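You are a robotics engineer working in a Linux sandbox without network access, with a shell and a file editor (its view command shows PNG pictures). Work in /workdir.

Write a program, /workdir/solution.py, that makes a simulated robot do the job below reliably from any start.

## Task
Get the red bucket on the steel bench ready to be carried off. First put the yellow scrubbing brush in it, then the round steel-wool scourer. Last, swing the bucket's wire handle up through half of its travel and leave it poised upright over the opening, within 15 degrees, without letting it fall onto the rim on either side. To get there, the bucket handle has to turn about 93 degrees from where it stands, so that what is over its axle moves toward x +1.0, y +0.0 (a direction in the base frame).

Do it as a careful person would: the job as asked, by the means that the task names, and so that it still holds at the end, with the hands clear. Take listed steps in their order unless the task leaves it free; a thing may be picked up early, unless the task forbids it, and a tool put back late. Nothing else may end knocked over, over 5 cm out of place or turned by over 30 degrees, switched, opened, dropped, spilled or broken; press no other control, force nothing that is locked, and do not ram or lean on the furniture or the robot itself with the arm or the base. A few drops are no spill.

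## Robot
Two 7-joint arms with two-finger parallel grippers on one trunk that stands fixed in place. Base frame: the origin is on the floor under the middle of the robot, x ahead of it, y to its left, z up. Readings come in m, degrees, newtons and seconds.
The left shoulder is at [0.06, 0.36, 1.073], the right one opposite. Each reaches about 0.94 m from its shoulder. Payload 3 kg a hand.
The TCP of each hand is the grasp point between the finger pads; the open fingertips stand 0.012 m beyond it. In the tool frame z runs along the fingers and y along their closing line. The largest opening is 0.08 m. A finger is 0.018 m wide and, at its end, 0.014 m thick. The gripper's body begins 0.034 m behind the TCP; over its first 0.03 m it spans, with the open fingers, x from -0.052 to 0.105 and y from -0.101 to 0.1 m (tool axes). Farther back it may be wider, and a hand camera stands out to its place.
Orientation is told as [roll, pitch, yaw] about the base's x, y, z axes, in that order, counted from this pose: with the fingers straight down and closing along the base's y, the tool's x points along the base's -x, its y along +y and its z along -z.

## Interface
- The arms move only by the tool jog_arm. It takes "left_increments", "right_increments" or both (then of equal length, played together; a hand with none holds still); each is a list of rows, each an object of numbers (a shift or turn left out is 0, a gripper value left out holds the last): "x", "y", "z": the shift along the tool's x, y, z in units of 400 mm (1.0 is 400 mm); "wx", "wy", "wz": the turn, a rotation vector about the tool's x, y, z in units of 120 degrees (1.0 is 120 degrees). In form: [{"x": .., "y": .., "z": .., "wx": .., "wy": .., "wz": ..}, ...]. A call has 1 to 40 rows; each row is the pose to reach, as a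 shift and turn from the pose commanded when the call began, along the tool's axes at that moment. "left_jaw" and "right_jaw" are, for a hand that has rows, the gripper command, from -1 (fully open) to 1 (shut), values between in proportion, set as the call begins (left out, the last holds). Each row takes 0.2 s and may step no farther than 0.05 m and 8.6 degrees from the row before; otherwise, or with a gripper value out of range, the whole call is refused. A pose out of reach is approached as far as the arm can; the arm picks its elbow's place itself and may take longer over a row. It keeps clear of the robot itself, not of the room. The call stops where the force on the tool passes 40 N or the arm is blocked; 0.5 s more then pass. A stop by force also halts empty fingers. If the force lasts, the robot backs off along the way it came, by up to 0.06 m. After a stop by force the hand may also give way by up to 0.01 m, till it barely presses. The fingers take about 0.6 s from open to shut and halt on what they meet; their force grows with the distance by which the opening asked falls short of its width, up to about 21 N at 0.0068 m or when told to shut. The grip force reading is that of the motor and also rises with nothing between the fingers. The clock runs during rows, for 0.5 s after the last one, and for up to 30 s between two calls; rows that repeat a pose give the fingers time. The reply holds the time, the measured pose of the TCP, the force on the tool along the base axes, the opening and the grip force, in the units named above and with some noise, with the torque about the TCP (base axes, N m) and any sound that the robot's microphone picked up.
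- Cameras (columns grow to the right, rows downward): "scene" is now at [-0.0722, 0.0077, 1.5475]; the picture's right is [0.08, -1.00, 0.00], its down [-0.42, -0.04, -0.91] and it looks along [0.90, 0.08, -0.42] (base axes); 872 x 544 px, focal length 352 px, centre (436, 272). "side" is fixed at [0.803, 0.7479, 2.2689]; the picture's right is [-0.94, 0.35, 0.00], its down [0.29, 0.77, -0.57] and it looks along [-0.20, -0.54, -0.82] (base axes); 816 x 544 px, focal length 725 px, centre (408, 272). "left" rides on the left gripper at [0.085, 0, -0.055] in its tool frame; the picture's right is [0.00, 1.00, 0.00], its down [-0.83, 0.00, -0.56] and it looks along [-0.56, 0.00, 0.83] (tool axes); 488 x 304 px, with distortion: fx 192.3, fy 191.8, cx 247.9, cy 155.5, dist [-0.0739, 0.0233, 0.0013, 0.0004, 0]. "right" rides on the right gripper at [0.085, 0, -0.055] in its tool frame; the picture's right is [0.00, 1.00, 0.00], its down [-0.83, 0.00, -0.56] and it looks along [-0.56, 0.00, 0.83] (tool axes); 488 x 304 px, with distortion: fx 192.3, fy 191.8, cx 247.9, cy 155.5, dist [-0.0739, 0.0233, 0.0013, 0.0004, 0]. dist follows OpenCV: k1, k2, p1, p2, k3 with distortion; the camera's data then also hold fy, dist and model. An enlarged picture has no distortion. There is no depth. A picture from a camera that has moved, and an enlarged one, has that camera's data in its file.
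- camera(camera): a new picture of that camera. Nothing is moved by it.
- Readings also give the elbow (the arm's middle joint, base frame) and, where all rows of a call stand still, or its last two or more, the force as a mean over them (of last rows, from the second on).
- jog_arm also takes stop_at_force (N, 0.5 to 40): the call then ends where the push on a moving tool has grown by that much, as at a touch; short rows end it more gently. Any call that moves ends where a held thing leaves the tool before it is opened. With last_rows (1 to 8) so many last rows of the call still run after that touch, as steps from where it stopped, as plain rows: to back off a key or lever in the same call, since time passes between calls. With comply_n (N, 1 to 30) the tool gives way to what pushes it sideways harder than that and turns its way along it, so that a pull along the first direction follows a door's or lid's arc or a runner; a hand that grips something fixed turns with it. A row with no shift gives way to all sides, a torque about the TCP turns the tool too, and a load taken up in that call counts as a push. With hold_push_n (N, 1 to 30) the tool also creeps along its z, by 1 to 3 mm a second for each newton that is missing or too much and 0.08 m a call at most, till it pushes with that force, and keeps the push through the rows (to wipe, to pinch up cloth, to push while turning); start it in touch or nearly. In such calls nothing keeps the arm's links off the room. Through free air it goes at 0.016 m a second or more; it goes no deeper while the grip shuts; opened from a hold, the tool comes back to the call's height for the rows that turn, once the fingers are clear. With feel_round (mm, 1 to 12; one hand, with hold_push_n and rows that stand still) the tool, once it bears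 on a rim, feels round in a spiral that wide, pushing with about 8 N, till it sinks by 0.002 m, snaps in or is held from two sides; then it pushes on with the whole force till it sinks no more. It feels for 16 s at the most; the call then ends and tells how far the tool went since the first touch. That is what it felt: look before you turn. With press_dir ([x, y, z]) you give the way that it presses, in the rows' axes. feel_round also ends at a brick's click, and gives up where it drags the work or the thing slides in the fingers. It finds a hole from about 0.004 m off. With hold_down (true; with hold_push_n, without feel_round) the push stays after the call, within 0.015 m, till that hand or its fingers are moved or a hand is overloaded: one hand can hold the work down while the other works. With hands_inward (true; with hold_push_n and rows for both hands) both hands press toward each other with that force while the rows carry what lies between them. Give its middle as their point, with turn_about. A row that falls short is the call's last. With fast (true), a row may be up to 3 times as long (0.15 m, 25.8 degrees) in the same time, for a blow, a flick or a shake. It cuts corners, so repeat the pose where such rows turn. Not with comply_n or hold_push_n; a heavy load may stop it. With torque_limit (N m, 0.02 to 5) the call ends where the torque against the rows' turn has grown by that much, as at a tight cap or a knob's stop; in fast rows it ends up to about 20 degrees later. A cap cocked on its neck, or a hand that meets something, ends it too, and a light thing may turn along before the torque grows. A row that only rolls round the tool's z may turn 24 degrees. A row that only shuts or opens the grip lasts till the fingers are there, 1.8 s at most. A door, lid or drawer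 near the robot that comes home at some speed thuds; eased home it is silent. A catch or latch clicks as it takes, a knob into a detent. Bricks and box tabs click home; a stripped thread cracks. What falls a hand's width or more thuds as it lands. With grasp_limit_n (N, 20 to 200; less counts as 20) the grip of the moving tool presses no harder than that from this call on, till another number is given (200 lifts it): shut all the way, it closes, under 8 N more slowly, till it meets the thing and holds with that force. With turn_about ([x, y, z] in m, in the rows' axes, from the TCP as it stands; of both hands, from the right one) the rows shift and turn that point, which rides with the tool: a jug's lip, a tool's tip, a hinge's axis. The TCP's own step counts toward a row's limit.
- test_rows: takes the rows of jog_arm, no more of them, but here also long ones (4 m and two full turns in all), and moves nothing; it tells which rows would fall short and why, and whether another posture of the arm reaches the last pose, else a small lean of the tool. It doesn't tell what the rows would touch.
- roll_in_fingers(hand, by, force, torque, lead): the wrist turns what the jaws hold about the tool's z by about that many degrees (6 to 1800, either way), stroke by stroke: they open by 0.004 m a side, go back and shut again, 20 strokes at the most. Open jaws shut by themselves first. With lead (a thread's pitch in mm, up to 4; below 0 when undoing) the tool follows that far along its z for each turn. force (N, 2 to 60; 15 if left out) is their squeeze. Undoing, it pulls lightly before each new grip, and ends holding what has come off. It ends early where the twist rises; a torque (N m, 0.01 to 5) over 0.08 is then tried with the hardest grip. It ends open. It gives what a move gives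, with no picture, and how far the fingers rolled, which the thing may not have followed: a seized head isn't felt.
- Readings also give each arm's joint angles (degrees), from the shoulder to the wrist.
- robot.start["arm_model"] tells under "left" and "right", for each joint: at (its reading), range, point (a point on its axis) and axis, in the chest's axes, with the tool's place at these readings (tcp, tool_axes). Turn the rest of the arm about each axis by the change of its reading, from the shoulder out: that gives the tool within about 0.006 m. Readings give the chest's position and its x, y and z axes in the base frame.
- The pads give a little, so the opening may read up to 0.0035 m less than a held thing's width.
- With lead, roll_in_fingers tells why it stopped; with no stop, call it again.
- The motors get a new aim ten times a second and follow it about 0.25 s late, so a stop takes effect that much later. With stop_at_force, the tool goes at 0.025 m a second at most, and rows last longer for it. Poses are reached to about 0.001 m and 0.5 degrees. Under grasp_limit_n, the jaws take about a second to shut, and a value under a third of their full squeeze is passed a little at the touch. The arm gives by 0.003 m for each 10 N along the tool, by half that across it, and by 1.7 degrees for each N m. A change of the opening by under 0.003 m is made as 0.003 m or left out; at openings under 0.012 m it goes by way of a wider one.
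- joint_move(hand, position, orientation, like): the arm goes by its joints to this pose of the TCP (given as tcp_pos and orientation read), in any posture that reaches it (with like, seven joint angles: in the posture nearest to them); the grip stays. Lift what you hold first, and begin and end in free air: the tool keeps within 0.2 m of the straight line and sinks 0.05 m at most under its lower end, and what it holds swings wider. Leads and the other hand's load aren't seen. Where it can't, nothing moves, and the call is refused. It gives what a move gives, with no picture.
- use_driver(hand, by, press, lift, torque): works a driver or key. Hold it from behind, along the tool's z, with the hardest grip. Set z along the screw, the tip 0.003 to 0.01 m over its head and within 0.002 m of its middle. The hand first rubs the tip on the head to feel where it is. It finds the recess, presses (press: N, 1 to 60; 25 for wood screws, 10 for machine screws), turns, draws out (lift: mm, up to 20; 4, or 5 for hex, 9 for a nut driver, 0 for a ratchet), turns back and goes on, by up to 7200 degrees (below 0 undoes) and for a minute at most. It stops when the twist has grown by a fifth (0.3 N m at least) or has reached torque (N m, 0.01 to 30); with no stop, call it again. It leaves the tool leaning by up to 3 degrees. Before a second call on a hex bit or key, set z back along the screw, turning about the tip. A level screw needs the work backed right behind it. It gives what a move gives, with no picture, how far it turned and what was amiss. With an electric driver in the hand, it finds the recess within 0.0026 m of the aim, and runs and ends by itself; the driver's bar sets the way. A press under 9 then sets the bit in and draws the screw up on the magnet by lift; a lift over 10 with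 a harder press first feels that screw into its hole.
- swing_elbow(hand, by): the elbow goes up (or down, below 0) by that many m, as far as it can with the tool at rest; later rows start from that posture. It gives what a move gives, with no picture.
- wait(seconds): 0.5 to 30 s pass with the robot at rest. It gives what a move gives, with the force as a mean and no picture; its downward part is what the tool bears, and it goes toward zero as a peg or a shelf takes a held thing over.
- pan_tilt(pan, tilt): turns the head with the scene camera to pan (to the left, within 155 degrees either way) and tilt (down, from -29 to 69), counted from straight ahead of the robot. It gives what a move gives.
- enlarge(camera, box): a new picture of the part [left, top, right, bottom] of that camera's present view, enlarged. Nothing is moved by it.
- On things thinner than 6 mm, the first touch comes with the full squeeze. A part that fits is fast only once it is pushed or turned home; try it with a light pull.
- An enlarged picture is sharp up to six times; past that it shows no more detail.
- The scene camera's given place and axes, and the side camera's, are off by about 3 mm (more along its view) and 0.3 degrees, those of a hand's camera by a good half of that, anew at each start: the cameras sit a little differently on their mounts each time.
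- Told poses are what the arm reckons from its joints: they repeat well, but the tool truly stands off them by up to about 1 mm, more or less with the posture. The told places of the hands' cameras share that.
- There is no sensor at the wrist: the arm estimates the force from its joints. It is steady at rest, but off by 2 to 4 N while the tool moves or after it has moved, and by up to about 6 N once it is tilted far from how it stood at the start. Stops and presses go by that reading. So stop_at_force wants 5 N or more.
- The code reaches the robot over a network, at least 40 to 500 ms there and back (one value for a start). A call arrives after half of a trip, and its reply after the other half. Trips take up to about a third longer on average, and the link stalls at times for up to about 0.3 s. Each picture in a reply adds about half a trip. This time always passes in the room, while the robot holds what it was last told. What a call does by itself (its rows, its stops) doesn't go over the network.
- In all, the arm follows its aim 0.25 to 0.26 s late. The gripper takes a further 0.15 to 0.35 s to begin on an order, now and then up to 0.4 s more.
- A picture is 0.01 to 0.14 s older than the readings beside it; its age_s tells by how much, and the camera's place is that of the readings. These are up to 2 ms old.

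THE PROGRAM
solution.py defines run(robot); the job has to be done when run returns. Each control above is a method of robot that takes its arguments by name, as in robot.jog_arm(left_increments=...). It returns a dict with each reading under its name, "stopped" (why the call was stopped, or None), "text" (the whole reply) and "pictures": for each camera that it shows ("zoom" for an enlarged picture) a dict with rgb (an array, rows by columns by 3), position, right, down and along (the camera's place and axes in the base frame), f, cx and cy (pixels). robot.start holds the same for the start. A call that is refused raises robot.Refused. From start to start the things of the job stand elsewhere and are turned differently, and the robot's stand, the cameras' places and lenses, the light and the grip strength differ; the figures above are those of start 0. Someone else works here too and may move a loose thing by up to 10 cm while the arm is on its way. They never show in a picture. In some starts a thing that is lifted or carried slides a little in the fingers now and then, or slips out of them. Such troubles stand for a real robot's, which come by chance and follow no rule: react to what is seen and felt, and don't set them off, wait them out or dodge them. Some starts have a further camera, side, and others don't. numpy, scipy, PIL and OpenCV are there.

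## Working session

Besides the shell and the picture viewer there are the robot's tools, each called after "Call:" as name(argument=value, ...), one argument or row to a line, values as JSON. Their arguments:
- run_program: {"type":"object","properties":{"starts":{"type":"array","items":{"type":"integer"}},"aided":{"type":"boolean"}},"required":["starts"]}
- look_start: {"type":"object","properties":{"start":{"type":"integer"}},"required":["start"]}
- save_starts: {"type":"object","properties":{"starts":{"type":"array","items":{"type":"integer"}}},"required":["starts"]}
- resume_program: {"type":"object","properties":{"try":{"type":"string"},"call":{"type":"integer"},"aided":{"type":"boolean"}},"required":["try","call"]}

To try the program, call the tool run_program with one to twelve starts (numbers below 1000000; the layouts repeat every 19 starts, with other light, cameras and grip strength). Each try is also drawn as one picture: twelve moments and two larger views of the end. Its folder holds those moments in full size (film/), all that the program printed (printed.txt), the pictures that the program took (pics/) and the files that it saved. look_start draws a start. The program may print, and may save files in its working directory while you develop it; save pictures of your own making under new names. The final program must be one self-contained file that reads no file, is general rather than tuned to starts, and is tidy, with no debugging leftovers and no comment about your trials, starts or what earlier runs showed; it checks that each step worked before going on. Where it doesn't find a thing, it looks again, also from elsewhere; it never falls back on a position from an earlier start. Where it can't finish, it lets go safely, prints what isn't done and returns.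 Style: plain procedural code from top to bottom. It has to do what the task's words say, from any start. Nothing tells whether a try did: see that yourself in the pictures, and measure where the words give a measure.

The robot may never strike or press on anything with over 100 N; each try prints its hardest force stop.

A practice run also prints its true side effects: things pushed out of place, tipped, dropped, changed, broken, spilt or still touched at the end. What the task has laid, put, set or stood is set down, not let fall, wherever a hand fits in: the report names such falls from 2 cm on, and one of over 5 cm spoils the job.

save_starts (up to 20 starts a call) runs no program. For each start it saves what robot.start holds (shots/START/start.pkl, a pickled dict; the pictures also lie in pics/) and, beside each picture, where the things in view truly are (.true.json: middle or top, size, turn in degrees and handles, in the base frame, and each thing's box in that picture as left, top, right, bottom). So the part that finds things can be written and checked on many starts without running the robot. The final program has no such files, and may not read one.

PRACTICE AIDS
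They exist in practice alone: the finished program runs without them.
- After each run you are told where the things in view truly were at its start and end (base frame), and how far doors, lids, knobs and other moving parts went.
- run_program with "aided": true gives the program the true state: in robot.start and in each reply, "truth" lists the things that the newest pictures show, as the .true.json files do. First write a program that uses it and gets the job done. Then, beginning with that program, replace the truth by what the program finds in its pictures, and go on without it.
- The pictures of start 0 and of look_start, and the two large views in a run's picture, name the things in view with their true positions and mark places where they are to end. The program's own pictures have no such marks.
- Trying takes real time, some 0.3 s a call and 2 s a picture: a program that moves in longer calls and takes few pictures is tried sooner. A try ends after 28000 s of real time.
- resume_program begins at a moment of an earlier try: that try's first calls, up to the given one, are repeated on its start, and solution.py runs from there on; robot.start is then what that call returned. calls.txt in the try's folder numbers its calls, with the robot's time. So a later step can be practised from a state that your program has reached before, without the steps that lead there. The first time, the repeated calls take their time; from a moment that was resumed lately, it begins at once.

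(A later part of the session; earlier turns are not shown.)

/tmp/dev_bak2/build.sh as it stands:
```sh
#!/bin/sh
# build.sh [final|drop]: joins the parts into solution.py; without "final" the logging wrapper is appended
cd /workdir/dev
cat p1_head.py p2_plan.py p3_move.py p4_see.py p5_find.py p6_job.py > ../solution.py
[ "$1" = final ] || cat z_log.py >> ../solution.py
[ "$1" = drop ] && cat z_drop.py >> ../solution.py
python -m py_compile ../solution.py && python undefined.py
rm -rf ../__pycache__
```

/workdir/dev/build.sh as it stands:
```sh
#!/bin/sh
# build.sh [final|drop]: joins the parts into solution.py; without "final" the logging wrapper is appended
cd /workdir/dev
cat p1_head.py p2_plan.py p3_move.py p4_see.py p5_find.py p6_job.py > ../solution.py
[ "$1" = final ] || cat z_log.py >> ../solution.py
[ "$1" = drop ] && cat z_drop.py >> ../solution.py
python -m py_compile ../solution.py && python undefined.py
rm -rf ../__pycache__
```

View /workdir/viz/a.png

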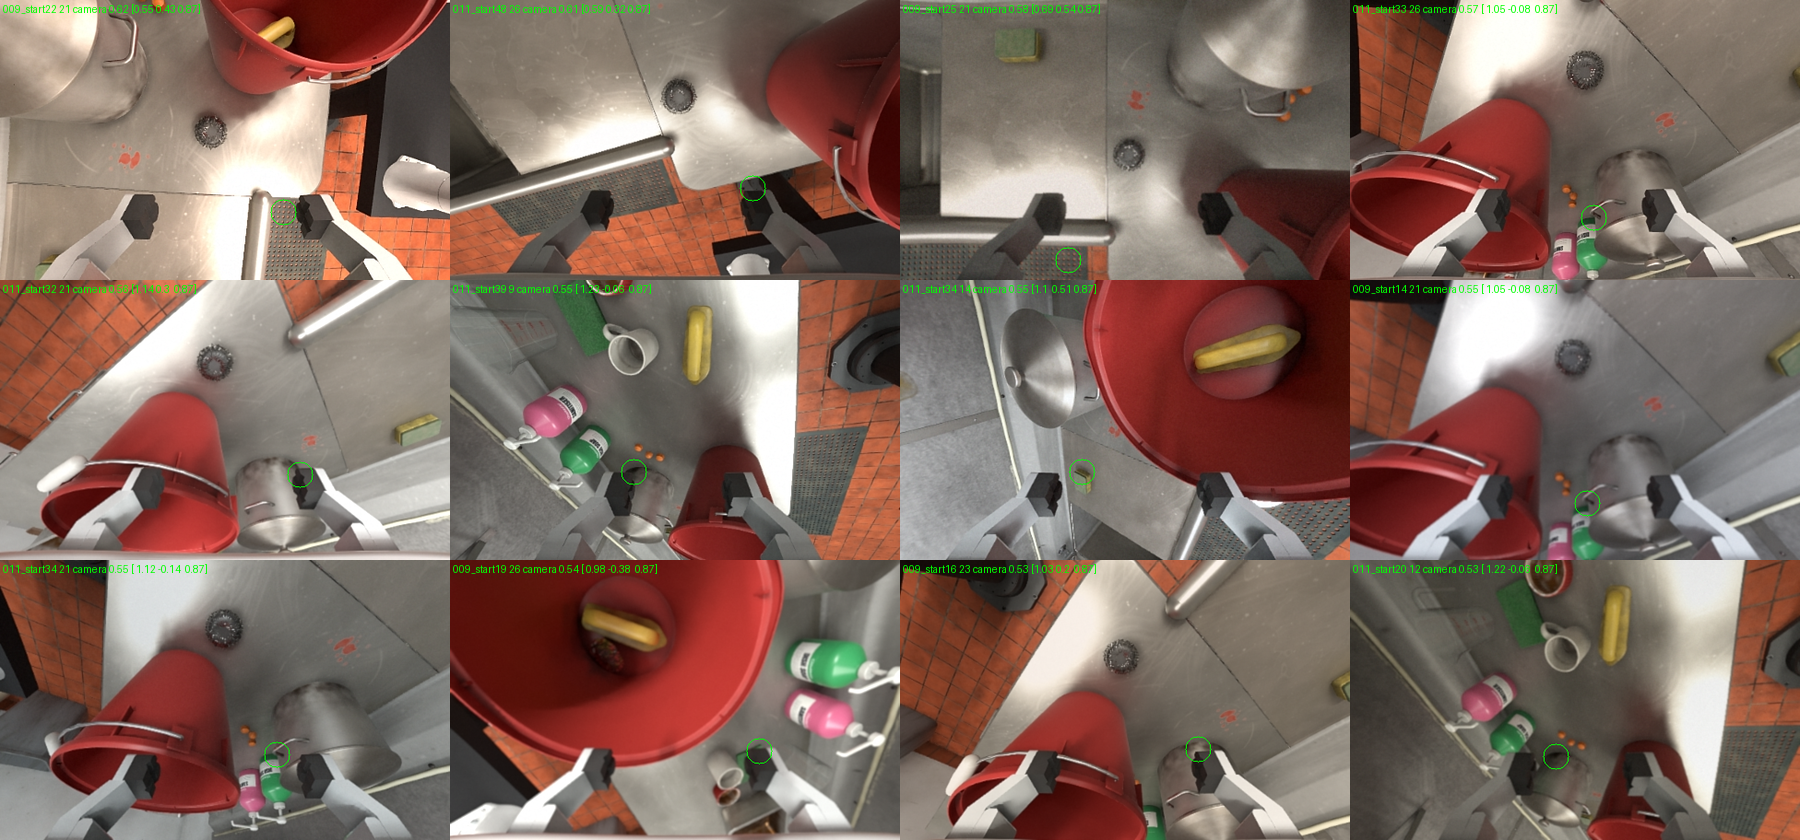

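Call:
run_program(
  starts=[40,43,44,45,46,47,31,33],
  aided=true,
)

```text
start 40: the program ran to its end; ended at 324 s after 119 calls; force stops 0; side effects: none; picture: runs/016_start40/film.png
truly, at the start (base frame, m): scrubbing brush middle [0.716, -0.194, 0.897], turned -158.0 degrees; bucket middle [0.755, 0.099, 0.987], turned -90.0 degrees; steel scourer middle [0.657, 0.252, 0.872], turned -53.0 degrees; bucket handle middle [0.622, 0.099, 1.093], turned to 93.0 degrees (shut 93.0, open -93.0)
truly, at the end (base frame, m): scrubbing brush middle [0.73, 0.124, 0.885], turned 37.0 degrees; bucket middle [0.755, 0.099, 0.987], turned -90.0 degrees; steel scourer middle [0.684, 0.113, 0.916], turned 146.0 degrees; bucket handle middle [0.752, 0.099, 1.233], turned to 1.3 degrees (shut 93.0, open -93.0)
truly, parts that move: bucket handle turns from 93 (shut) to -93 (open) degrees: 93 at the start, 1.3 to 93 on the way, 1.3 at the end; utensil drawer slides from 0 (shut) to 400 (open) mm: 0 at the start, 0 to 0 on the way, 0 at the end; towel drawer slides from 0 (shut) to 400 (open) mm: 0 at the start, 0 to 0 on the way, 0 at the end; dish soap pump slides from 0 (shut) to 20 (open) mm: -0 at the start, -0 to -0 on the way, -0 at the end
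The brush and the scourer are in the bucket, and its handle stands upright.

start 43: the program ran to its end; ended at 363 s after 133 calls; force stops 0; side effects: none; picture: runs/016_start43/film.png
truly, at the start (base frame, m): scrubbing brush middle [0.608, -0.301, 0.897], turned -169.0 degrees; bucket middle [0.705, 0.149, 0.987], turned -90.0 degrees; steel scourer middle [0.604, 0.427, 0.872], turned 100.0 degrees; bucket handle middle [0.572, 0.149, 1.093], turned to 93.0 degrees (shut 93.0, open -93.0)
truly, at the end (base frame, m): scrubbing brush middle [0.732, 0.156, 0.885], turned -124.0 degrees; bucket middle [0.706, 0.149, 0.987], turned -90.0 degrees; steel scourer middle [0.699, 0.156, 0.941], turned 90.0 degrees; bucket handle middle [0.706, 0.149, 1.233], turned to -0.1 degrees (shut 93.0, open -93.0)
truly, parts that move: bucket handle turns from 93 (shut) to -93 (open) degrees: 93 at the start, -0.1 to 93 on the way, -0.1 at the end; utensil drawer slides from 0 (shut) to 400 (open) mm: 0 at the start, 0 to 0 on the way, 0 at the end; cutlery drawer slides from 0 (shut) to 400 (open) mm: 0 at the start, 0 to 0 on the way, 0 at the end; towel drawer slides from 0 (shut) to 400 (open) mm: 0 at the start, 0 to 0 on the way, 0 at the end; dish soap pump slides from 0 (shut) to 20 (open) mm: -0 at the start, -0 to -0 on the way, -0 at the end; sanitiser pump slides from 0 (shut) to 20 (open) mm: -0 at the start, -0 to -0 on the way, -0 at the end
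The brush and the scourer are in the bucket, and its handle stands upright.

start 44: the program ran to its end; ended at 404 s after 152 calls; force stops 0; side effects: none; picture: runs/016_start44/film.png
truly, at the start (base frame, m): scrubbing brush middle [0.747, -0.383, 0.897], turned -6.0 degrees; bucket middle [0.805, 0.099, 0.987], turned -90.0 degrees; steel scourer middle [0.942, 0.395, 0.872], turned 50.0 degrees; bucket handle middle [0.672, 0.099, 1.093], turned to 93.0 degrees (shut 93.0, open -93.0)
truly, at the end (base frame, m): scrubbing brush middle [0.802, 0.123, 0.885], turned -143.0 degrees; bucket middle [0.806, 0.1, 0.987], turned -90.0 degrees; steel scourer middle [0.728, 0.132, 0.916], turned 77.0 degrees; bucket handle middle [0.805, 0.1, 1.233], turned to 0.5 degrees (shut 93.0, open -93.0)
truly, parts that move: bucket handle turns from 93 (shut) to -93 (open) degrees: 93 at the start, 0.5 to 93 on the way, 0.5 at the end; utensil drawer slides from 0 (shut) to 400 (open) mm: 0 at the start, 0 to 0 on the way, 0 at the end; cutlery drawer slides from 0 (shut) to 400 (open) mm: 0 at the start, 0 to 0 on the way, 0 at the end; towel drawer slides from 0 (shut) to 400 (open) mm: 0 at the start, 0 to 0 on the way, 0 at the end
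The brush and the scourer are in the bucket, and its handle stands upright.

start 45: the program ran to its end; ended at 476 s after 176 calls; force stops 0; side effects: steel scourer on the floor; picture: runs/016_start45/film.png
truly, at the start (base frame, m): scrubbing brush middle [0.55, -0.288, 0.897], turned -146.0 degrees; bucket middle [0.655, 0.049, 0.987], turned -90.0 degrees; steel scourer middle [0.521, 0.133, 0.872], turned 151.0 degrees; bucket handle middle [0.522, 0.049, 1.093], turned to 93.0 degrees (shut 93.0, open -93.0)
truly, at the end (base frame, m): scrubbing brush middle [0.635, 0.055, 0.901], turned -63.0 degrees; bucket middle [0.655, 0.049, 0.987], turned -90.0 degrees; steel scourer middle [0.099, 0.309, 0.033], turned -166.0 degrees; bucket handle middle [0.522, 0.049, 1.093], turned to 93.0 degrees (shut 93.0, open -93.0)
truly, parts that move: bucket handle turns from 93 (shut) to -93 (open) degrees: 93 at the start, 93 to 93 on the way, 93 at the end; utensil drawer slides from 0 (shut) to 400 (open) mm: 0 at the start, 0 to 0 on the way, 0 at the end; cutlery drawer slides from 0 (shut) to 400 (open) mm: 0 at the start, 0 to 0 on the way, 0 at the end; dish soap pump slides from 0 (shut) to 20 (open) mm: -0 at the start, -0 to -0 on the way, -0 at the end; sanitiser pump slides from 0 (shut) to 20 (open) mm: -0 at the start, -0 to -0 on the way, -0 at the end
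Not done: put the scourer in the bucket; stand the handle upright.

start 46: the program ran to its end; ended at 330 s after 121 calls; force stops 0; side effects: none; picture: runs/016_start46/film.png
truly, at the start (base frame, m): scrubbing brush middle [0.689, -0.366, 0.897], turned 64.0 degrees; bucket middle [0.755, 0.1, 0.987], turned -90.0 degrees; steel scourer middle [0.645, 0.193, 0.872], turned 105.0 degrees; bucket handle middle [0.623, 0.1, 1.093], turned to 93.0 degrees (shut 93.0, open -93.0)
truly, at the end (base frame, m): scrubbing brush middle [0.764, 0.079, 0.885], turned -152.0 degrees; bucket middle [0.756, 0.1, 0.987], turned -90.0 degrees; steel scourer middle [0.747, 0.096, 0.939], turned -148.0 degrees; bucket handle middle [0.754, 0.1, 1.233], turned to 0.9 degrees (shut 93.0, open -93.0)
truly, parts that move: bucket handle turns from 93 (shut) to -93 (open) degrees: 93 at the start, 0.9 to 93 on the way, 0.9 at the end; utensil drawer slides from 0 (shut) to 400 (open) mm: 0 at the start, 0 to 0 on the way, 0 at the end; cutlery drawer slides from 0 (shut) to 400 (open) mm: 0 at the start, 0 to 0 on the way, 0 at the end
The brush and the scourer are in the bucket, and its handle stands upright.

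start 47: the program ran to its end; ended at 351 s after 139 calls; force stops 0; side effects: none; picture: runs/016_start47/film.png
truly, at the start (base frame, m): scrubbing brush middle [0.769, -0.238, 0.897], turned 56.0 degrees; bucket middle [0.655, 0.049, 0.987], turned -90.0 degrees; steel scourer middle [0.748, 0.348, 0.872], turned 170.0 degrees; bucket handle middle [0.522, 0.049, 1.093], turned to 93.0 degrees (shut 93.0, open -93.0)
truly, at the end (base frame, m): scrubbing brush middle [0.785, -0.23, 0.938], turned 124.0 degrees; bucket middle [0.655, 0.049, 0.987], turned -90.0 degrees; steel scourer middle [0.748, 0.348, 0.872], turned 170.0 degrees; bucket handle middle [0.522, 0.049, 1.093], turned to 93.0 degrees (shut 93.0, open -93.0)
truly, parts that move: bucket handle turns from 93 (shut) to -93 (open) degrees: 93 at the start, 93 to 93 on the way, 93 at the end; sanitiser pump slides from 0 (shut) to 20 (open) mm: -0 at the start, -0 to -0 on the way, -0 at the end; dish soap pump slides from 0 (shut) to 20 (open) mm: -0 at the start, -0 to -0 on the way, -0 at the end; utensil drawer slides from 0 (shut) to 400 (open) mm: 0 at the start, 0 to 0 on the way, 0 at the end
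Not done: put the brush in the bucket; put the scourer in the bucket; stand the handle upright.

start 31: the program ran to its end; ended at 282 s after 130 calls; force stops 0; side effects: scrubbing brush on the floor; picture: runs/016_start31/film.png
truly, at the start (base frame, m): scrubbing brush middle [0.732, -0.542, 0.897], turned -106.0 degrees; bucket middle [0.805, -0.001, 0.987], turned -90.0 degrees; steel scourer middle [0.735, 0.277, 0.872], turned 78.0 degrees; bucket handle middle [0.672, -0.001, 1.093], turned to 93.0 degrees (shut 93.0, open -93.0)
truly, at the end (base frame, m): scrubbing brush middle [0.675, -0.638, 0.026], turned 106.0 degrees; bucket middle [0.805, -0.001, 0.987], turned -90.0 degrees; steel scourer middle [0.735, 0.277, 0.872], turned 78.0 degrees; bucket handle middle [0.672, -0.001, 1.093], turned to 93.0 degrees (shut 93.0, open -93.0)
truly, parts that move: bucket handle turns from 93 (shut) to -93 (open) degrees: 93 at the start, 93 to 93 on the way, 93 at the end; utensil drawer slides from 0 (shut) to 400 (open) mm: 0 at the start, 0 to 0 on the way, 0 at the end; cutlery drawer slides from 0 (shut) to 400 (open) mm: 0 at the start, 0 to 0 on the way, 0 at the end; dish soap pump slides from 0 (shut) to 20 (open) mm: -0 at the start, -0 to -0 on the way, -0 at the end; sanitiser pump slides from 0 (shut) to 20 (open) mm: -0 at the start, -0 to -0 on the way, -0 at the end
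Not done: put the brush in the bucket; put the scourer in the bucket; stand the handle upright.

start 33: the program ran to its end; ended at 376 s after 134 calls; force stops 0; side effects: none; picture: runs/016_start33/film.png
truly, at the start (base frame, m): scrubbing brush middle [0.588, -0.267, 0.897], turned 136.0 degrees; bucket middle [0.655, 0.049, 0.987], turned -90.0 degrees; steel scourer middle [0.695, 0.296, 0.872], turned 6.0 degrees; bucket handle middle [0.522, 0.049, 1.093], turned to 93.0 degrees (shut 93.0, open -93.0)
truly, at the end (base frame, m): scrubbing brush middle [0.631, 0.074, 0.885], turned -166.0 degrees; bucket middle [0.655, 0.049, 0.987], turned -90.0 degrees; steel scourer middle [0.655, 0.053, 0.936], turned -15.0 degrees; bucket handle middle [0.653, 0.049, 1.233], turned to 0.8 degrees (shut 93.0, open -93.0)
truly, parts that move: bucket handle turns from 93 (shut) to -93 (open) degrees: 93 at the start, 0.8 to 93 on the way, 0.8 at the end; utensil drawer slides from 0 (shut) to 400 (open) mm: 0 at the start, 0 to 0 on the way, 0 at the end; towel drawer slides from 0 (shut) to 400 (open) mm: 0 at the start, 0 to 0 on the way, 0 at the end; sanitiser pump slides from 0 (shut) to 20 (open) mm: -0 at the start, -0 to -0 on the way, -0 at the end; dish soap pump slides from 0 (shut) to 20 (open) mm: -0 at the start, -0 to -0 on the way, -0 at the end
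The brush and the scourer are in the bucket, and its handle stands upright.
```

View /workdir/runs/016_start47/film.png

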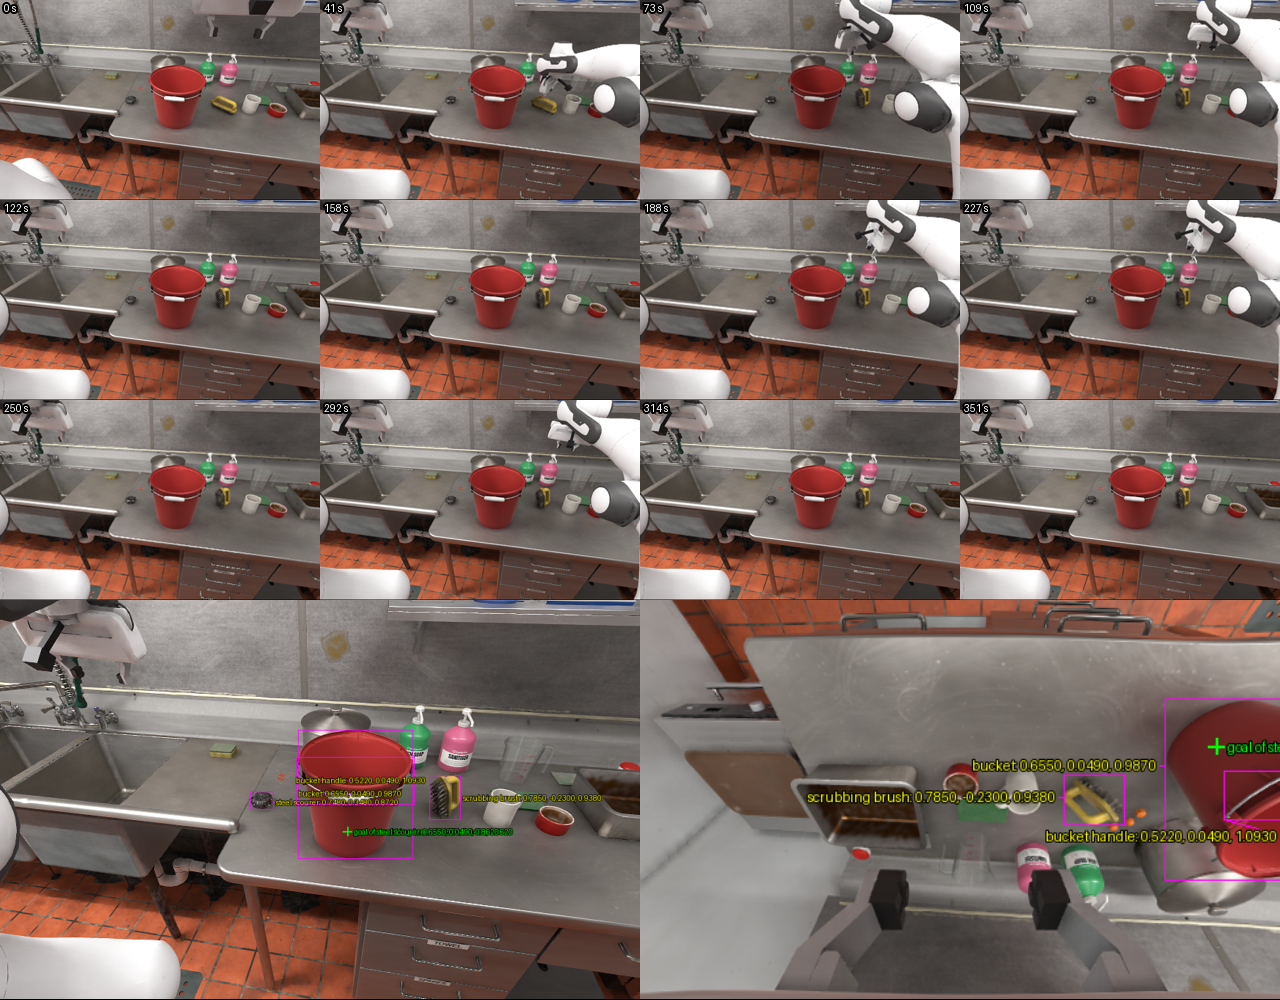

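```bash
cd /workdir; sed -n '/>>>> mode/,$p' runs/016_start47/out.txt | cut -c1-170 | head -60; grep -c '!!' runs/016_*/out.txt
```

```text
  >>>> mode 2
  >>>> STAGED DROP
     TRUTH scrubbing brush [0.784, -0.23, 0.938] 124.0 71 
  #21 t58 jog_arm right 5 [0.7593, -0.2395, 1.2292] F [-0.6, 0.6, -1.0] w 0.08  ['heard: thud']
     TRUTH scrubbing brush [0.785, -0.23, 0.938] 124.0 72 
  #22 t60 wait right  [0.7593, -0.2395, 1.2292] F [-0.7, 0.5, -0.9] w 0.08  
  #23 t63 jog_arm right 6 [0.7593, -0.2395, 1.2292] F [-0.7, 0.5, -1.0] w 0.0  
  lower_into_bucket...
    plan_lowering  right <(31, 4)> -> {price 0.0642, fault 0.0000, hand right}
    #24 t73 joint_move right  [0.7204, -0.0998, 1.2319] F [-0.8, -1.2, 0.4] w 0.0  
    #25 t74 joint_move right  [0.653, 0.0295, 1.2302] F [-2.0, -1.3, -0.6] w 0.0  
  lower_into_bucket -> False
  #26 t77 jog_arm right 5 [0.653, 0.0293, 1.2304] F [-1.6, -1.6, -0.6] w 0.0796  
  find_from_afar... the brush
    #27 t80 joint_move right  [0.4623, -0.5051, 1.3535] F [-1.2, -0.8, 0.5] w 0.0796  
    fit_bucket (<view 12>) [0.6532, 0.0458, 0.8568] -> [0.6532, 0.0459, 0.8568]
    recognise the brush (<view 13>, <view 14>, <view 15>) [0.6535, 0.0477, 0.8568] 0.7500 0.3000 -> {middle [0.8626, -0.2698, 0.8988], yaw -0.0889, roll 0.0000, match 0.3
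  find_from_afar -> {middle [0.8626, -0.2698, 0.8988], yaw -0.0889, roll 0.0000, match 0.3670}
  pick_up... the brush
    plan_grasp  right {point [0.8587, -0.2695, 0.9318], bar -0.0889, opening 0.0520} () -> {price 0.0037, fault 0.0000, hand right}
    #32 t96 jog_arm right 5 [0.4617, -0.5063, 1.3535] F [-1.1, -1.7, 0.4] w 0.0516  
    #33 t99 joint_move right  [0.8081, -0.2752, 1.2369] F [-3.0, -0.9, -1.4] w 0.0516  
    fit_bucket (<view 16>) [0.6532, 0.0458, 0.8568] -> [0.6531, 0.0461, 0.8568]
    approach... the brush
      recognise the brush (<view 17>) [0.8626, -0.2698, 0.8568] 0.1600 0.3000 {middle [0.8626, -0.2698, 0.8988], yaw -0.0889, roll 0.0000, match 0.3670} -> {middle [0.797
    approach -> ({middle [0.7971, -0.1994, 0.8989], yaw 4.9267, roll 0.0000, match 0.3899}, False)
    #36 t103 jog_arm right 1 [0.8085, -0.2768, 1.2368] F [-1.7, -1.2, -1.8] w 0.0516  
    plan_grasp  right {point [0.7963, -0.1955, 0.9319], bar 4.9267, opening 0.0520} () -> {price 0.0061, fault 0.0000, hand right}
    #37 t108 jog_arm right 5 [0.8083, -0.2766, 1.2371] F [-1.6, -0.8, -1.5] w 0.0516  
    #38 t112 joint_move right  [0.778, -0.2024, 1.229] F [-1.9, 0.5, 0.3] w 0.0516  
    fit_bucket (<view 18>) [0.6532, 0.0458, 0.8568] -> [0.6532, 0.0461, 0.8568]
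    approach... the brush
      recognise the brush (<view 19>) [0.7971, -0.1994, 0.8568] 0.1600 0.3000 {middle [0.7971, -0.1994, 0.8989], yaw 4.9267, roll 0.0000, match 0.3899} -> None
    approach -> (None, False)
    #41 t116 jog_arm right 1 [0.7793, -0.2028, 1.2282] F [-3.0, -0.1, 0.4] w 0.0516  
  pick_up -> None
  find_from_afar... the brush
    #42 t118 joint_move right  [0.6597, -0.384, 1.3357] F [-1.0, 1.2, 0.1] w 0.0516  
    #43 t120 joint_move right  [0.4612, -0.506, 1.3538] F [-0.4, -1.1, 1.2] w 0.0516  
    fit_bucket (<view 20>) [0.6532, 0.0458, 0.8568] -> [0.6527, 0.0457, 0.8568]
    recognise the brush (<view 21>, <view 22>, <view 23>) [0.6535, 0.0477, 0.8568] 0.7500 0.3000 -> {middle [0.8627, -0.2698, 0.8988], yaw -0.0857, roll 0.0000, match 0.3
  find_from_afar -> {middle [0.8627, -0.2698, 0.8988], yaw -0.0857, roll 0.0000, match 0.3676}
  pick_up... the brush
    plan_grasp  right {point [0.8587, -0.2694, 0.9318], bar -0.0857, opening 0.0520} () -> {price 0.0037, fault 0.0000, hand right}
    #48 t134 jog_arm right 5 [0.4613, -0.5062, 1.3535] F [-0.3, -1.3, 1.8] w 0.0516  
    #49 t137 joint_move right  [0.8073, -0.2761, 1.2374] F [-3.1, 0.4, 1.0] w 0.0516  
    fit_bucket (<view 24>) [0.6532, 0.0458, 0.8568] -> [0.653, 0.0461, 0.8568]
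    approach... the brush
      recognise the brush (<view 25>) [0.8627, -0.2698, 0.8568] 0.1600 0.3000 {middle [0.8627, -0.2698, 0.8988], yaw -0.0857, roll 0.0000, match 0.3676} -> {middle [0.796
    approach -> ({middle [0.7966, -0.1999, 0.8989], yaw 4.9373, roll 0.0000, match 0.3875}, False)
    #52 t141 jog_arm right 1 [0.8091, -0.2782, 1.2364] F [-3.1, 1.2, 0.0] w 0.0516  
    plan_grasp  right {point [0.7957, -0.196, 0.9319], bar 4.9373, opening 0.0520} () -> {price 0.0060, fault 0.0000, hand right}
    #53 t146 jog_arm right 5 [0.8092, -0.2782, 1.2365] F [-3.0, 1.0, -0.2] w 0.0516  
    #54 t149 joint_move right  [0.7772, -0.204, 1.2289] F [-3.0, -1.4, 0.6] w 0.0516  
    fit_bucket (<view 26>) [0.6532, 0.0458, 0.8568] -> [0.6532, 0.0464, 0.8568]
    approach... the brush
      recognise the brush (<view 27>) [0.7966, -0.1999, 0.8568] 0.1600 0.3000 {middle [0.7966, -0.1999, 0.8989], yaw 4.9373, roll 0.0000, match 0.3875} -> None
    approach -> (None, False)
    #57 t153 jog_arm right 1 [0.7787, -0.2024, 1.2295] F [-2.6, -1.0, 0.6] w 0.0516  
  pick_up -> None
runs/016_start31/out.txt:0
runs/016_start33/out.txt:0
runs/016_start40/out.txt:0
runs/016_start43/out.txt:0
runs/016_start44/out.txt:1
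runs/016_start45/out.txt:0
runs/016_start46/out.txt:0
runs/016_start47/out.txt:0
```

```bash
cd /workdir; dev/build.sh final; grep -n -i -E 'truth|debug|pickle|open\(|start [0-9]|trial' solution.py; wc -l solution.py
```

```text
unused globals set()
1200 solution.py
```

Call:
run_program(
  starts=[50,51,52,53,54,55,56,57,58,59,60,61],
)

```text
start 50: the program ran to its end; ended at 270 s after 95 calls; force stops 0; side effects: none; picture: runs/017_start50/film.png
truly, at the start (base frame, m): scrubbing brush middle [0.732, -0.542, 0.897], turned -106.0 degrees; bucket middle [0.805, -0.001, 0.987], turned -90.0 degrees; steel scourer middle [0.735, 0.277, 0.872], turned 78.0 degrees; bucket handle middle [0.672, -0.001, 1.093], turned to 93.0 degrees (shut 93.0, open -93.0)
truly, at the end (base frame, m): scrubbing brush middle [0.804, 0.004, 0.901], turned 19.0 degrees; bucket middle [0.805, -0.001, 0.987], turned -90.0 degrees; steel scourer middle [0.845, -0.053, 0.876], turned 15.0 degrees; bucket handle middle [0.802, -0.001, 1.233], turned to 1.5 degrees (shut 93.0, open -93.0)
truly, parts that move: bucket handle turns from 93 (shut) to -93 (open) degrees: 93 at the start, 1.5 to 93 on the way, 1.5 at the end; utensil drawer slides from 0 (shut) to 400 (open) mm: 0 at the start, 0 to 0 on the way, 0 at the end; cutlery drawer slides from 0 (shut) to 400 (open) mm: 0 at the start, 0 to 0 on the way, 0 at the end
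The brush and the scourer are in the bucket, and its handle stands upright.

start 51: the program ran to its end; ended at 196 s after 70 calls; force stops 0; side effects: none; picture: runs/017_start51/film.png
truly, at the start (base frame, m): scrubbing brush middle [0.662, -0.15, 0.897], turned 42.0 degrees; bucket middle [0.755, 0.099, 0.987], turned -90.0 degrees; steel scourer middle [0.668, 0.282, 0.872], turned -86.0 degrees; bucket handle middle [0.622, 0.099, 1.093], turned to 93.0 degrees (shut 93.0, open -93.0)
truly, at the end (base frame, m): scrubbing brush middle [0.749, 0.108, 0.901], turned -137.0 degrees; bucket middle [0.756, 0.099, 0.987], turned -90.0 degrees; steel scourer middle [0.804, 0.057, 0.876], turned -145.0 degrees; bucket handle middle [0.755, 0.099, 1.233], turned to 0.2 degrees (shut 93.0, open -93.0)
truly, parts that move: bucket handle turns from 93 (shut) to -93 (open) degrees: 93 at the start, 0.2 to 93 on the way, 0.2 at the end; utensil drawer slides from 0 (shut) to 400 (open) mm: 0 at the start, 0 to 0 on the way, 0 at the end; towel drawer slides from 0 (shut) to 400 (open) mm: 0 at the start, 0 to 0 on the way, 0 at the end; dish soap pump slides from 0 (shut) to 20 (open) mm: -0 at the start, -0 to -0 on the way, -0 at the end
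The brush and the scourer are in the bucket, and its handle stands upright.

start 52: the program ran to its end; ended at 210 s after 76 calls; force stops 0; side effects: none; picture: runs/017_start52/film.png
truly, at the start (base frame, m): scrubbing brush middle [0.588, -0.267, 0.897], turned 136.0 degrees; bucket middle [0.655, 0.049, 0.987], turned -90.0 degrees; steel scourer middle [0.695, 0.296, 0.872], turned 6.0 degrees; bucket handle middle [0.522, 0.049, 1.093], turned to 93.0 degrees (shut 93.0, open -93.0)
truly, at the end (base frame, m): scrubbing brush middle [0.652, 0.061, 0.901], turned 159.0 degrees; bucket middle [0.655, 0.049, 0.987], turned -90.0 degrees; steel scourer middle [0.613, -0.021, 0.895], turned -15.0 degrees; bucket handle middle [0.657, 0.049, 1.233], turned to -0.5 degrees (shut 93.0, open -93.0)
truly, parts that move: bucket handle turns from 93 (shut) to -93 (open) degrees: 93 at the start, -0.5 to 93 on the way, -0.5 at the end; utensil drawer slides from 0 (shut) to 400 (open) mm: 0 at the start, 0 to 0 on the way, 0 at the end; towel drawer slides from 0 (shut) to 400 (open) mm: 0 at the start, 0 to 0 on the way, 0 at the end
The brush and the scourer are in the bucket, and its handle stands upright.

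start 53: the program ran to its end; ended at 238 s after 79 calls; force stops 0; side effects: none; picture: runs/017_start53/film.png
truly, at the start (base frame, m): scrubbing brush middle [0.613, -0.57, 0.897], turned 150.0 degrees; bucket middle [0.705, -0.001, 0.987], turned -90.0 degrees; steel scourer middle [0.723, 0.186, 0.872], turned 75.0 degrees; bucket handle middle [0.572, -0.001, 1.093], turned to 93.0 degrees (shut 93.0, open -93.0)
truly, at the end (base frame, m): scrubbing brush middle [0.703, 0.007, 0.901], turned -157.0 degrees; bucket middle [0.705, -0.001, 0.987], turned -90.0 degrees; steel scourer middle [0.692, 0.071, 0.892], turned 62.0 degrees; bucket handle middle [0.706, -0.001, 1.233], turned to -0.4 degrees (shut 93.0, open -93.0)
truly, parts that move: bucket handle turns from 93 (shut) to -93 (open) degrees: 93 at the start, -0.4 to 93 on the way, -0.4 at the end; cutlery drawer slides from 0 (shut) to 400 (open) mm: 0 at the start, 0 to 0 on the way, 0 at the end; utensil drawer slides from 0 (shut) to 400 (open) mm: 0 at the start, 0 to 0 on the way, 0 at the end
The brush and the scourer are in the bucket, and its handle stands upright.

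start 54: the program ran to its end; ended at 211 s after 70 calls; force stops 0; side effects: none; picture: runs/017_start54/film.png
truly, at the start (base frame, m): scrubbing brush middle [0.689, -0.383, 0.897], turned 163.0 degrees; bucket middle [0.755, 0.049, 0.987], turned -90.0 degrees; steel scourer middle [0.699, 0.255, 0.872], turned 33.0 degrees; bucket handle middle [0.622, 0.049, 1.093], turned to 93.0 degrees (shut 93.0, open -93.0)
truly, at the end (base frame, m): scrubbing brush middle [0.748, 0.066, 0.901], turned 41.0 degrees; bucket middle [0.755, 0.049, 0.987], turned -90.0 degrees; steel scourer middle [0.789, -0.006, 0.876], turned 99.0 degrees; bucket handle middle [0.756, 0.049, 1.233], turned to -0.5 degrees (shut 93.0, open -93.0)
truly, parts that move: bucket handle turns from 93 (shut) to -93 (open) degrees: 93 at the start, -0.5 to 93 on the way, -0.5 at the end; utensil drawer slides from 0 (shut) to 400 (open) mm: 0 at the start, 0 to 0 on the way, 0 at the end; cutlery drawer slides from 0 (shut) to 400 (open) mm: 0 at the start, 0 to 0 on the way, 0 at the end; towel drawer slides from 0 (shut) to 400 (open) mm: 0 at the start, 0 to 0 on the way, 0 at the end; dish soap pump slides from 0 (shut) to 20 (open) mm: -0 at the start, -0 to -0 on the way, -0 at the end
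The brush and the scourer are in the bucket, and its handle stands upright.

start 55: the program ran to its end; ended at 221 s after 69 calls; force stops 0; side effects: none; picture: runs/017_start55/film.png
truly, at the start (base frame, m): scrubbing brush middle [0.582, -0.463, 0.897], turned 45.0 degrees; bucket middle [0.655, -0.001, 0.987], turned -90.0 degrees; steel scourer middle [0.751, 0.31, 0.872], turned 30.0 degrees; bucket handle middle [0.522, -0.001, 1.093], turned to 93.0 degrees (shut 93.0, open -93.0)
truly, at the end (base frame, m): scrubbing brush middle [0.646, 0.006, 0.901], turned 22.0 degrees; bucket middle [0.655, -0.001, 0.987], turned -90.0 degrees; steel scourer middle [0.661, -0.066, 0.876], turned 54.0 degrees; bucket handle middle [0.655, -0.001, 1.233], turned to -0.0 degrees (shut 93.0, open -93.0)
truly, parts that move: bucket handle turns from 93 (shut) to -93 (open) degrees: 93 at the start, -0 to 93 on the way, -0 at the end; utensil drawer slides from 0 (shut) to 400 (open) mm: 0 at the start, 0 to 0 on the way, 0 at the end; cutlery drawer slides from 0 (shut) to 400 (open) mm: 0 at the start, 0 to 0 on the way, 0 at the end; dish soap pump slides from 0 (shut) to 20 (open) mm: -0 at the start, -0 to -0 on the way, -0 at the end
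The brush and the scourer are in the bucket, and its handle stands upright.

start 56: the program ran to its end; ended at 209 s after 69 calls; force stops 0; side effects: none; picture: runs/017_start56/film.png
truly, at the start (base frame, m): scrubbing brush middle [0.616, -0.418, 0.897], turned -33.0 degrees; bucket middle [0.705, 0.049, 0.987], turned -90.0 degrees; steel scourer middle [0.577, 0.344, 0.872], turned 47.0 degrees; bucket handle middle [0.572, 0.049, 1.093], turned to 93.0 degrees (shut 93.0, open -93.0)
truly, at the end (base frame, m): scrubbing brush middle [0.699, 0.051, 0.901], turned 6.0 degrees; bucket middle [0.706, 0.049, 0.987], turned -90.0 degrees; steel scourer middle [0.688, -0.019, 0.892], turned 3.0 degrees; bucket handle middle [0.704, 0.049, 1.233], turned to 1.0 degrees (shut 93.0, open -93.0)
truly, parts that move: bucket handle turns from 93 (shut) to -93 (open) degrees: 93 at the start, 1 to 93 on the way, 1 at the end; utensil drawer slides from 0 (shut) to 400 (open) mm: 0 at the start, 0 to 0 on the way, 0 at the end; cutlery drawer slides from 0 (shut) to 400 (open) mm: 0 at the start, 0 to 0 on the way, 0 at the end; dish soap pump slides from 0 (shut) to 20 (open) mm: -0 at the start, -0 to -0 on the way, -0 at the end
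The brush and the scourer are in the bucket, and its handle stands upright.

start 57: the program ran to its end; ended at 250 s after 78 calls; force stops 0; side effects: none; picture: runs/017_start57/film.png
truly, at the start (base frame, m): scrubbing brush middle [0.69, -0.424, 0.897], turned -126.0 degrees; bucket middle [0.705, 0.099, 0.987], turned -90.0 degrees; steel scourer middle [0.591, 0.31, 0.872], turned -58.0 degrees; bucket handle middle [0.572, 0.099, 1.093], turned to 93.0 degrees (shut 93.0, open -93.0)
truly, at the end (base frame, m): scrubbing brush middle [0.693, 0.105, 0.901], turned 30.0 degrees; bucket middle [0.705, 0.099, 0.987], turned -90.0 degrees; steel scourer middle [0.74, 0.048, 0.876], turned -162.0 degrees; bucket handle middle [0.705, 0.099, 1.233], turned to 0.1 degrees (shut 93.0, open -93.0)
truly, parts that move: bucket handle turns from 93 (shut) to -93 (open) degrees: 93 at the start, 0.1 to 93 on the way, 0.1 at the end; utensil drawer slides from 0 (shut) to 400 (open) mm: 0 at the start, 0 to 0 on the way, 0 at the end; cutlery drawer slides from 0 (shut) to 400 (open) mm: 0 at the start, 0 to 0 on the way, 0 at the end; towel drawer slides from 0 (shut) to 400 (open) mm: 0 at the start, 0 to 0 on the way, 0 at the end; dish soap pump slides from 0 (shut) to 20 (open) mm: -0 at the start, -0 to -0 on the way, -0 at the end
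The brush and the scourer are in the bucket, and its handle stands upright.

start 58: the program ran to its end; ended at 225 s after 79 calls; force stops 0; side effects: none; picture: runs/017_start58/film.png
truly, at the start (base frame, m): scrubbing brush middle [0.854, -0.456, 0.897], turned 71.0 degrees; bucket middle [0.855, -0.051, 0.987], turned -90.0 degrees; steel scourer middle [0.748, 0.215, 0.872], turned -16.0 degrees; bucket handle middle [0.722, -0.051, 1.093], turned to 93.0 degrees (shut 93.0, open -93.0)
truly, at the end (base frame, m): scrubbing brush middle [0.874, -0.054, 0.901], turned -164.0 degrees; bucket middle [0.855, -0.051, 0.987], turned -90.0 degrees; steel scourer middle [0.82, -0.012, 0.892], turned -172.0 degrees; bucket handle middle [0.854, -0.051, 1.233], turned to 0.6 degrees (shut 93.0, open -93.0)
truly, parts that move: bucket handle turns from 93 (shut) to -93 (open) degrees: 93 at the start, 0.6 to 93 on the way, 0.6 at the end; utensil drawer slides from 0 (shut) to 400 (open) mm: 0 at the start, 0 to 0 on the way, 0 at the end; sanitiser pump slides from 0 (shut) to 20 (open) mm: -0 at the start, -0 to -0 on the way, -0 at the end; towel drawer slides from 0 (shut) to 400 (open) mm: 0 at the start, 0 to 0 on the way, 0 at the end; cutlery drawer slides from 0 (shut) to 400 (open) mm: 0 at the start, 0 to 0 on the way, 0 at the end
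The brush and the scourer are in the bucket, and its handle stands upright.

start 59: the program ran to its end; ended at 230 s after 70 calls; force stops 0; side effects: none; picture: runs/017_start59/film.png
truly, at the start (base frame, m): scrubbing brush middle [0.716, -0.194, 0.897], turned -158.0 degrees; bucket middle [0.755, 0.099, 0.987], turned -90.0 degrees; steel scourer middle [0.657, 0.252, 0.872], turned -53.0 degrees; bucket handle middle [0.622, 0.099, 1.093], turned to 93.0 degrees (shut 93.0, open -93.0)
truly, at the end (base frame, m): scrubbing brush middle [0.76, 0.105, 0.901], turned 39.0 degrees; bucket middle [0.755, 0.099, 0.987], turned -90.0 degrees; steel scourer middle [0.802, 0.041, 0.891], turned 143.0 degrees; bucket handle middle [0.755, 0.099, 1.233], turned to -0.0 degrees (shut 93.0, open -93.0)
truly, parts that move: bucket handle turns from 93 (shut) to -93 (open) degrees: 93 at the start, -0 to 93 on the way, -0 at the end; utensil drawer slides from 0 (shut) to 400 (open) mm: 0 at the start, 0 to 0 on the way, 0 at the end; towel drawer slides from 0 (shut) to 400 (open) mm: 0 at the start, 0 to 0 on the way, 0 at the end; dish soap pump slides from 0 (shut) to 20 (open) mm: -0 at the start, -0 to -0 on the way, -0 at the end
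The brush and the scourer are in the bucket, and its handle stands upright.

start 60: the program ran to its end; ended at 251 s after 84 calls; force stops 0; side effects: none; picture: runs/017_start60/film.png
truly, at the start (base frame, m): scrubbing brush middle [0.742, -0.192, 0.897], turned 87.0 degrees; bucket middle [0.655, 0.049, 0.987], turned -90.0 degrees; steel scourer middle [0.743, 0.251, 0.872], turned -77.0 degrees; bucket handle middle [0.522, 0.049, 1.093], turned to 93.0 degrees (shut 93.0, open -93.0)
truly, at the end (base frame, m): scrubbing brush middle [0.647, 0.042, 0.901], turned 113.0 degrees; bucket middle [0.655, 0.049, 0.987], turned -90.0 degrees; steel scourer middle [0.725, 0.067, 0.892], turned -28.0 degrees; bucket handle middle [0.655, 0.049, 1.233], turned to -0.0 degrees (shut 93.0, open -93.0)
truly, parts that move: bucket handle turns from 93 (shut) to -93 (open) degrees: 93 at the start, 0 to 93 on the way, -0 at the end; dish soap pump slides from 0 (shut) to 20 (open) mm: -0 at the start, -0 to -0 on the way, -0 at the end; sanitiser pump slides from 0 (shut) to 20 (open) mm: -0 at the start, -0 to -0 on the way, -0 at the end; utensil drawer slides from 0 (shut) to 400 (open) mm: 0 at the start, 0 to 0 on the way, 0 at the end
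The brush and the scourer are in the bucket, and its handle stands upright.

start 61: the program ran to its end; ended at 255 s after 75 calls; force stops 0; side effects: none; picture: runs/017_start61/film.png
truly, at the start (base frame, m): scrubbing brush middle [0.62, -0.317, 0.897], turned 12.0 degrees; bucket middle [0.755, -0.001, 0.987], turned -90.0 degrees; steel scourer middle [0.817, 0.261, 0.872], turned 76.0 degrees; bucket handle middle [0.622, -0.001, 1.093], turned to 93.0 degrees (shut 93.0, open -93.0)
truly, at the end (base frame, m): scrubbing brush middle [0.753, 0.003, 0.901], turned 18.0 degrees; bucket middle [0.755, -0.001, 0.987], turned -90.0 degrees; steel scourer middle [0.778, -0.072, 0.891], turned 123.0 degrees; bucket handle middle [0.756, -0.001, 1.233], turned to -0.1 degrees (shut 93.0, open -93.0)
truly, parts that move: bucket handle turns from 93 (shut) to -93 (open) degrees: 93 at the start, -0.1 to 93 on the way, -0.1 at the end; utensil drawer slides from 0 (shut) to 400 (open) mm: 0 at the start, 0 to 0 on the way, 0 at the end; towel drawer slides from 0 (shut) to 400 (open) mm: 0 at the start, 0 to 0 on the way, 0 at the end
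The brush and the scourer are in the bucket, and its handle stands upright.
```

View /workdir/runs/017_start50/film.png

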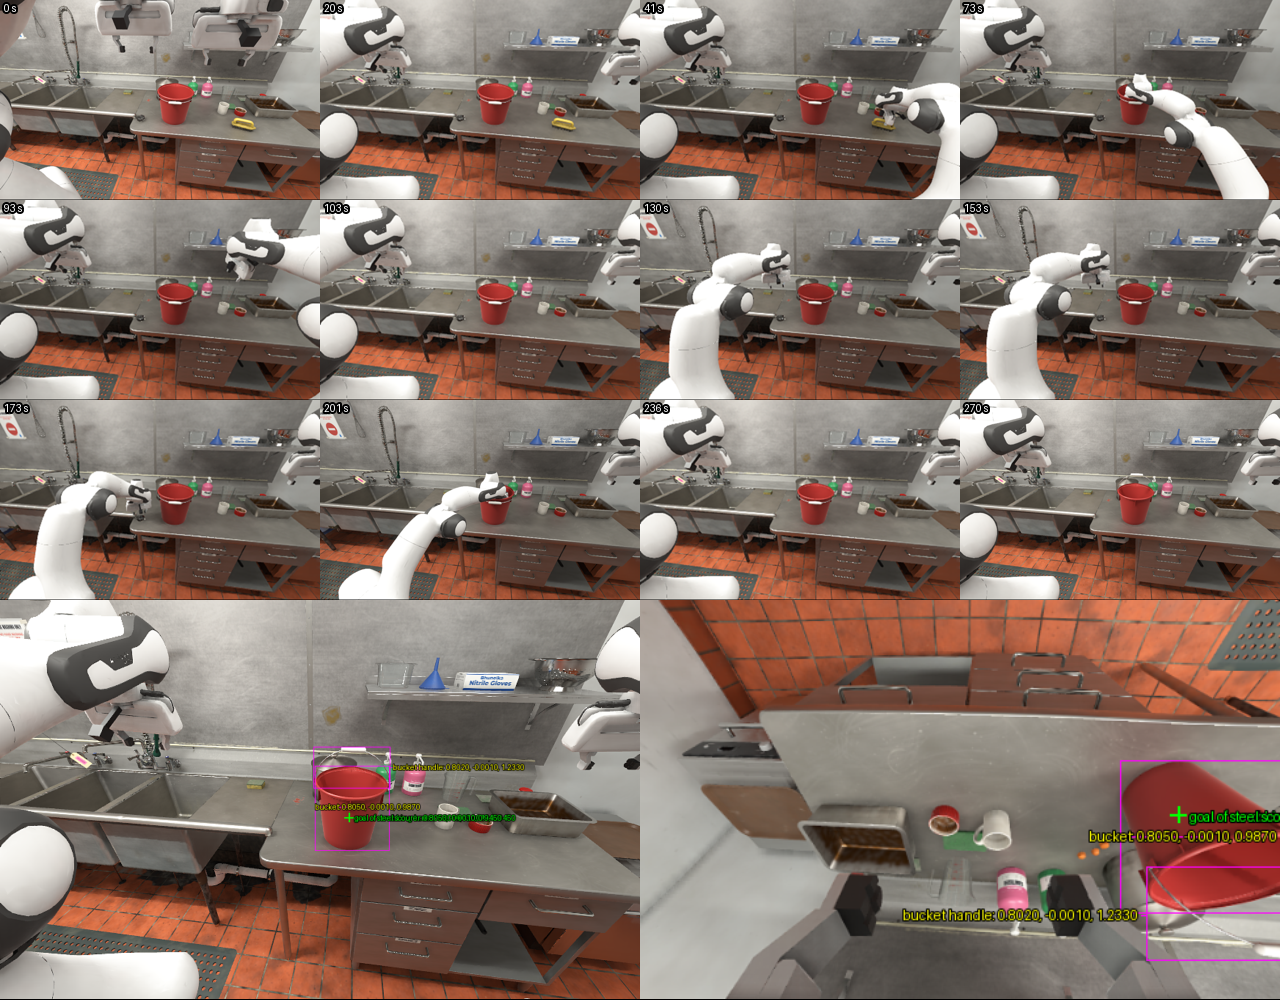

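```bash
cd /workdir; cp solution.py dev/good_017.py; ls runs/017_start50 runs/017_start50/film; cut -c1-160 runs/017_start50/calls.txt
```

```text
runs/017_start50:
calls.txt
film
film.png
pics
printed.txt
solution.py

runs/017_start50/film:
00_0s.png
01_20s.png
02_41s.png
03_73s.png
04_93s.png
05_103s.png
06_130s.png
07_153s.png
08_173s.png
09_201s.png
10_236s.png
11_270s.png
1 2.2 s joint_move
2 4.6 s joint_move
3 4.7 s camera
4 4.8 s enlarge
5 5.0 s camera
6 5.1 s camera
7 6.5 s camera
8 6.9 s camera
9 7.1 s camera
10 7.2 s camera
11 20.1 s jog_arm
12 22.5 s joint_move
13 22.6 s camera
14 23.0 s camera
15 35.2 s jog_arm
16 35.3 s camera
17 40.8 s jog_arm
18 41.0 s camera
19 45.8 s jog_arm
20 49.6 s jog_arm
21 59.8 s joint_move
22 61.7 s joint_move
23 61.8 s camera
24 73.1 s jog_arm
25 73.2 s camera
26 75.5 s jog_arm
27 79.7 s jog_arm
28 81.6 s jog_arm
29 84.4 s joint_move
30 84.5 s camera
31 85.0 s enlarge
32 93.4 s joint_move
33 96.0 s joint_move
34 96.1 s camera
35 96.5 s camera
36 96.6 s camera
37 96.7 s camera
38 103.4 s jog_arm
39 105.6 s joint_move
40 105.7 s camera
41 106.1 s camera
42 116.2 s jog_arm
43 116.2 s camera
44 118.9 s jog_arm
45 122.3 s jog_arm
46 127.8 s jog_arm
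47 129.7 s joint_move
48 129.8 s camera
49 130.3 s camera
50 140.5 s jog_arm
51 140.5 s camera
52 143.6 s jog_arm
53 143.8 s camera
54 147.7 s jog_arm
55 153.1 s jog_arm
56 154.3 s joint_move
57 154.3 s camera
58 154.8 s camera
59 155.7 s jog_arm
60 161.3 s jog_arm
61 162.5 s joint_move
62 162.6 s camera
63 163.0 s camera
64 173.1 s jog_arm
65 173.1 s camera
66 176.2 s jog_arm
67 176.3 s camera
68 178.6 s jog_arm
69 182.4 s jog_arm
70 191.6 s joint_move
71 192.8 s joint_move
72 192.8 s camera
73 200.9 s jog_arm
74 201.0 s camera
75 203.6 s jog_arm
76 206.1 s jog_arm
77 207.6 s jog_arm
78 210.8 s joint_move
79 212.8 s joint_move
80 212.9 s camera
81 213.5 s enlarge
82 220.8 s camera
83 235.6 s joint_move
84 237.4 s jog_arm
85 244.2 s joint_move
86 247.1 s joint_move
87 247.1 s camera
88 247.6 s camera
89 262.2 s jog_arm
90 264.2 s jog_arm
91 266.8 s wait
92 266.9 s camera
93 270.0 s joint_move
94 270.1 s camera
95 270.2 s enlarge
```

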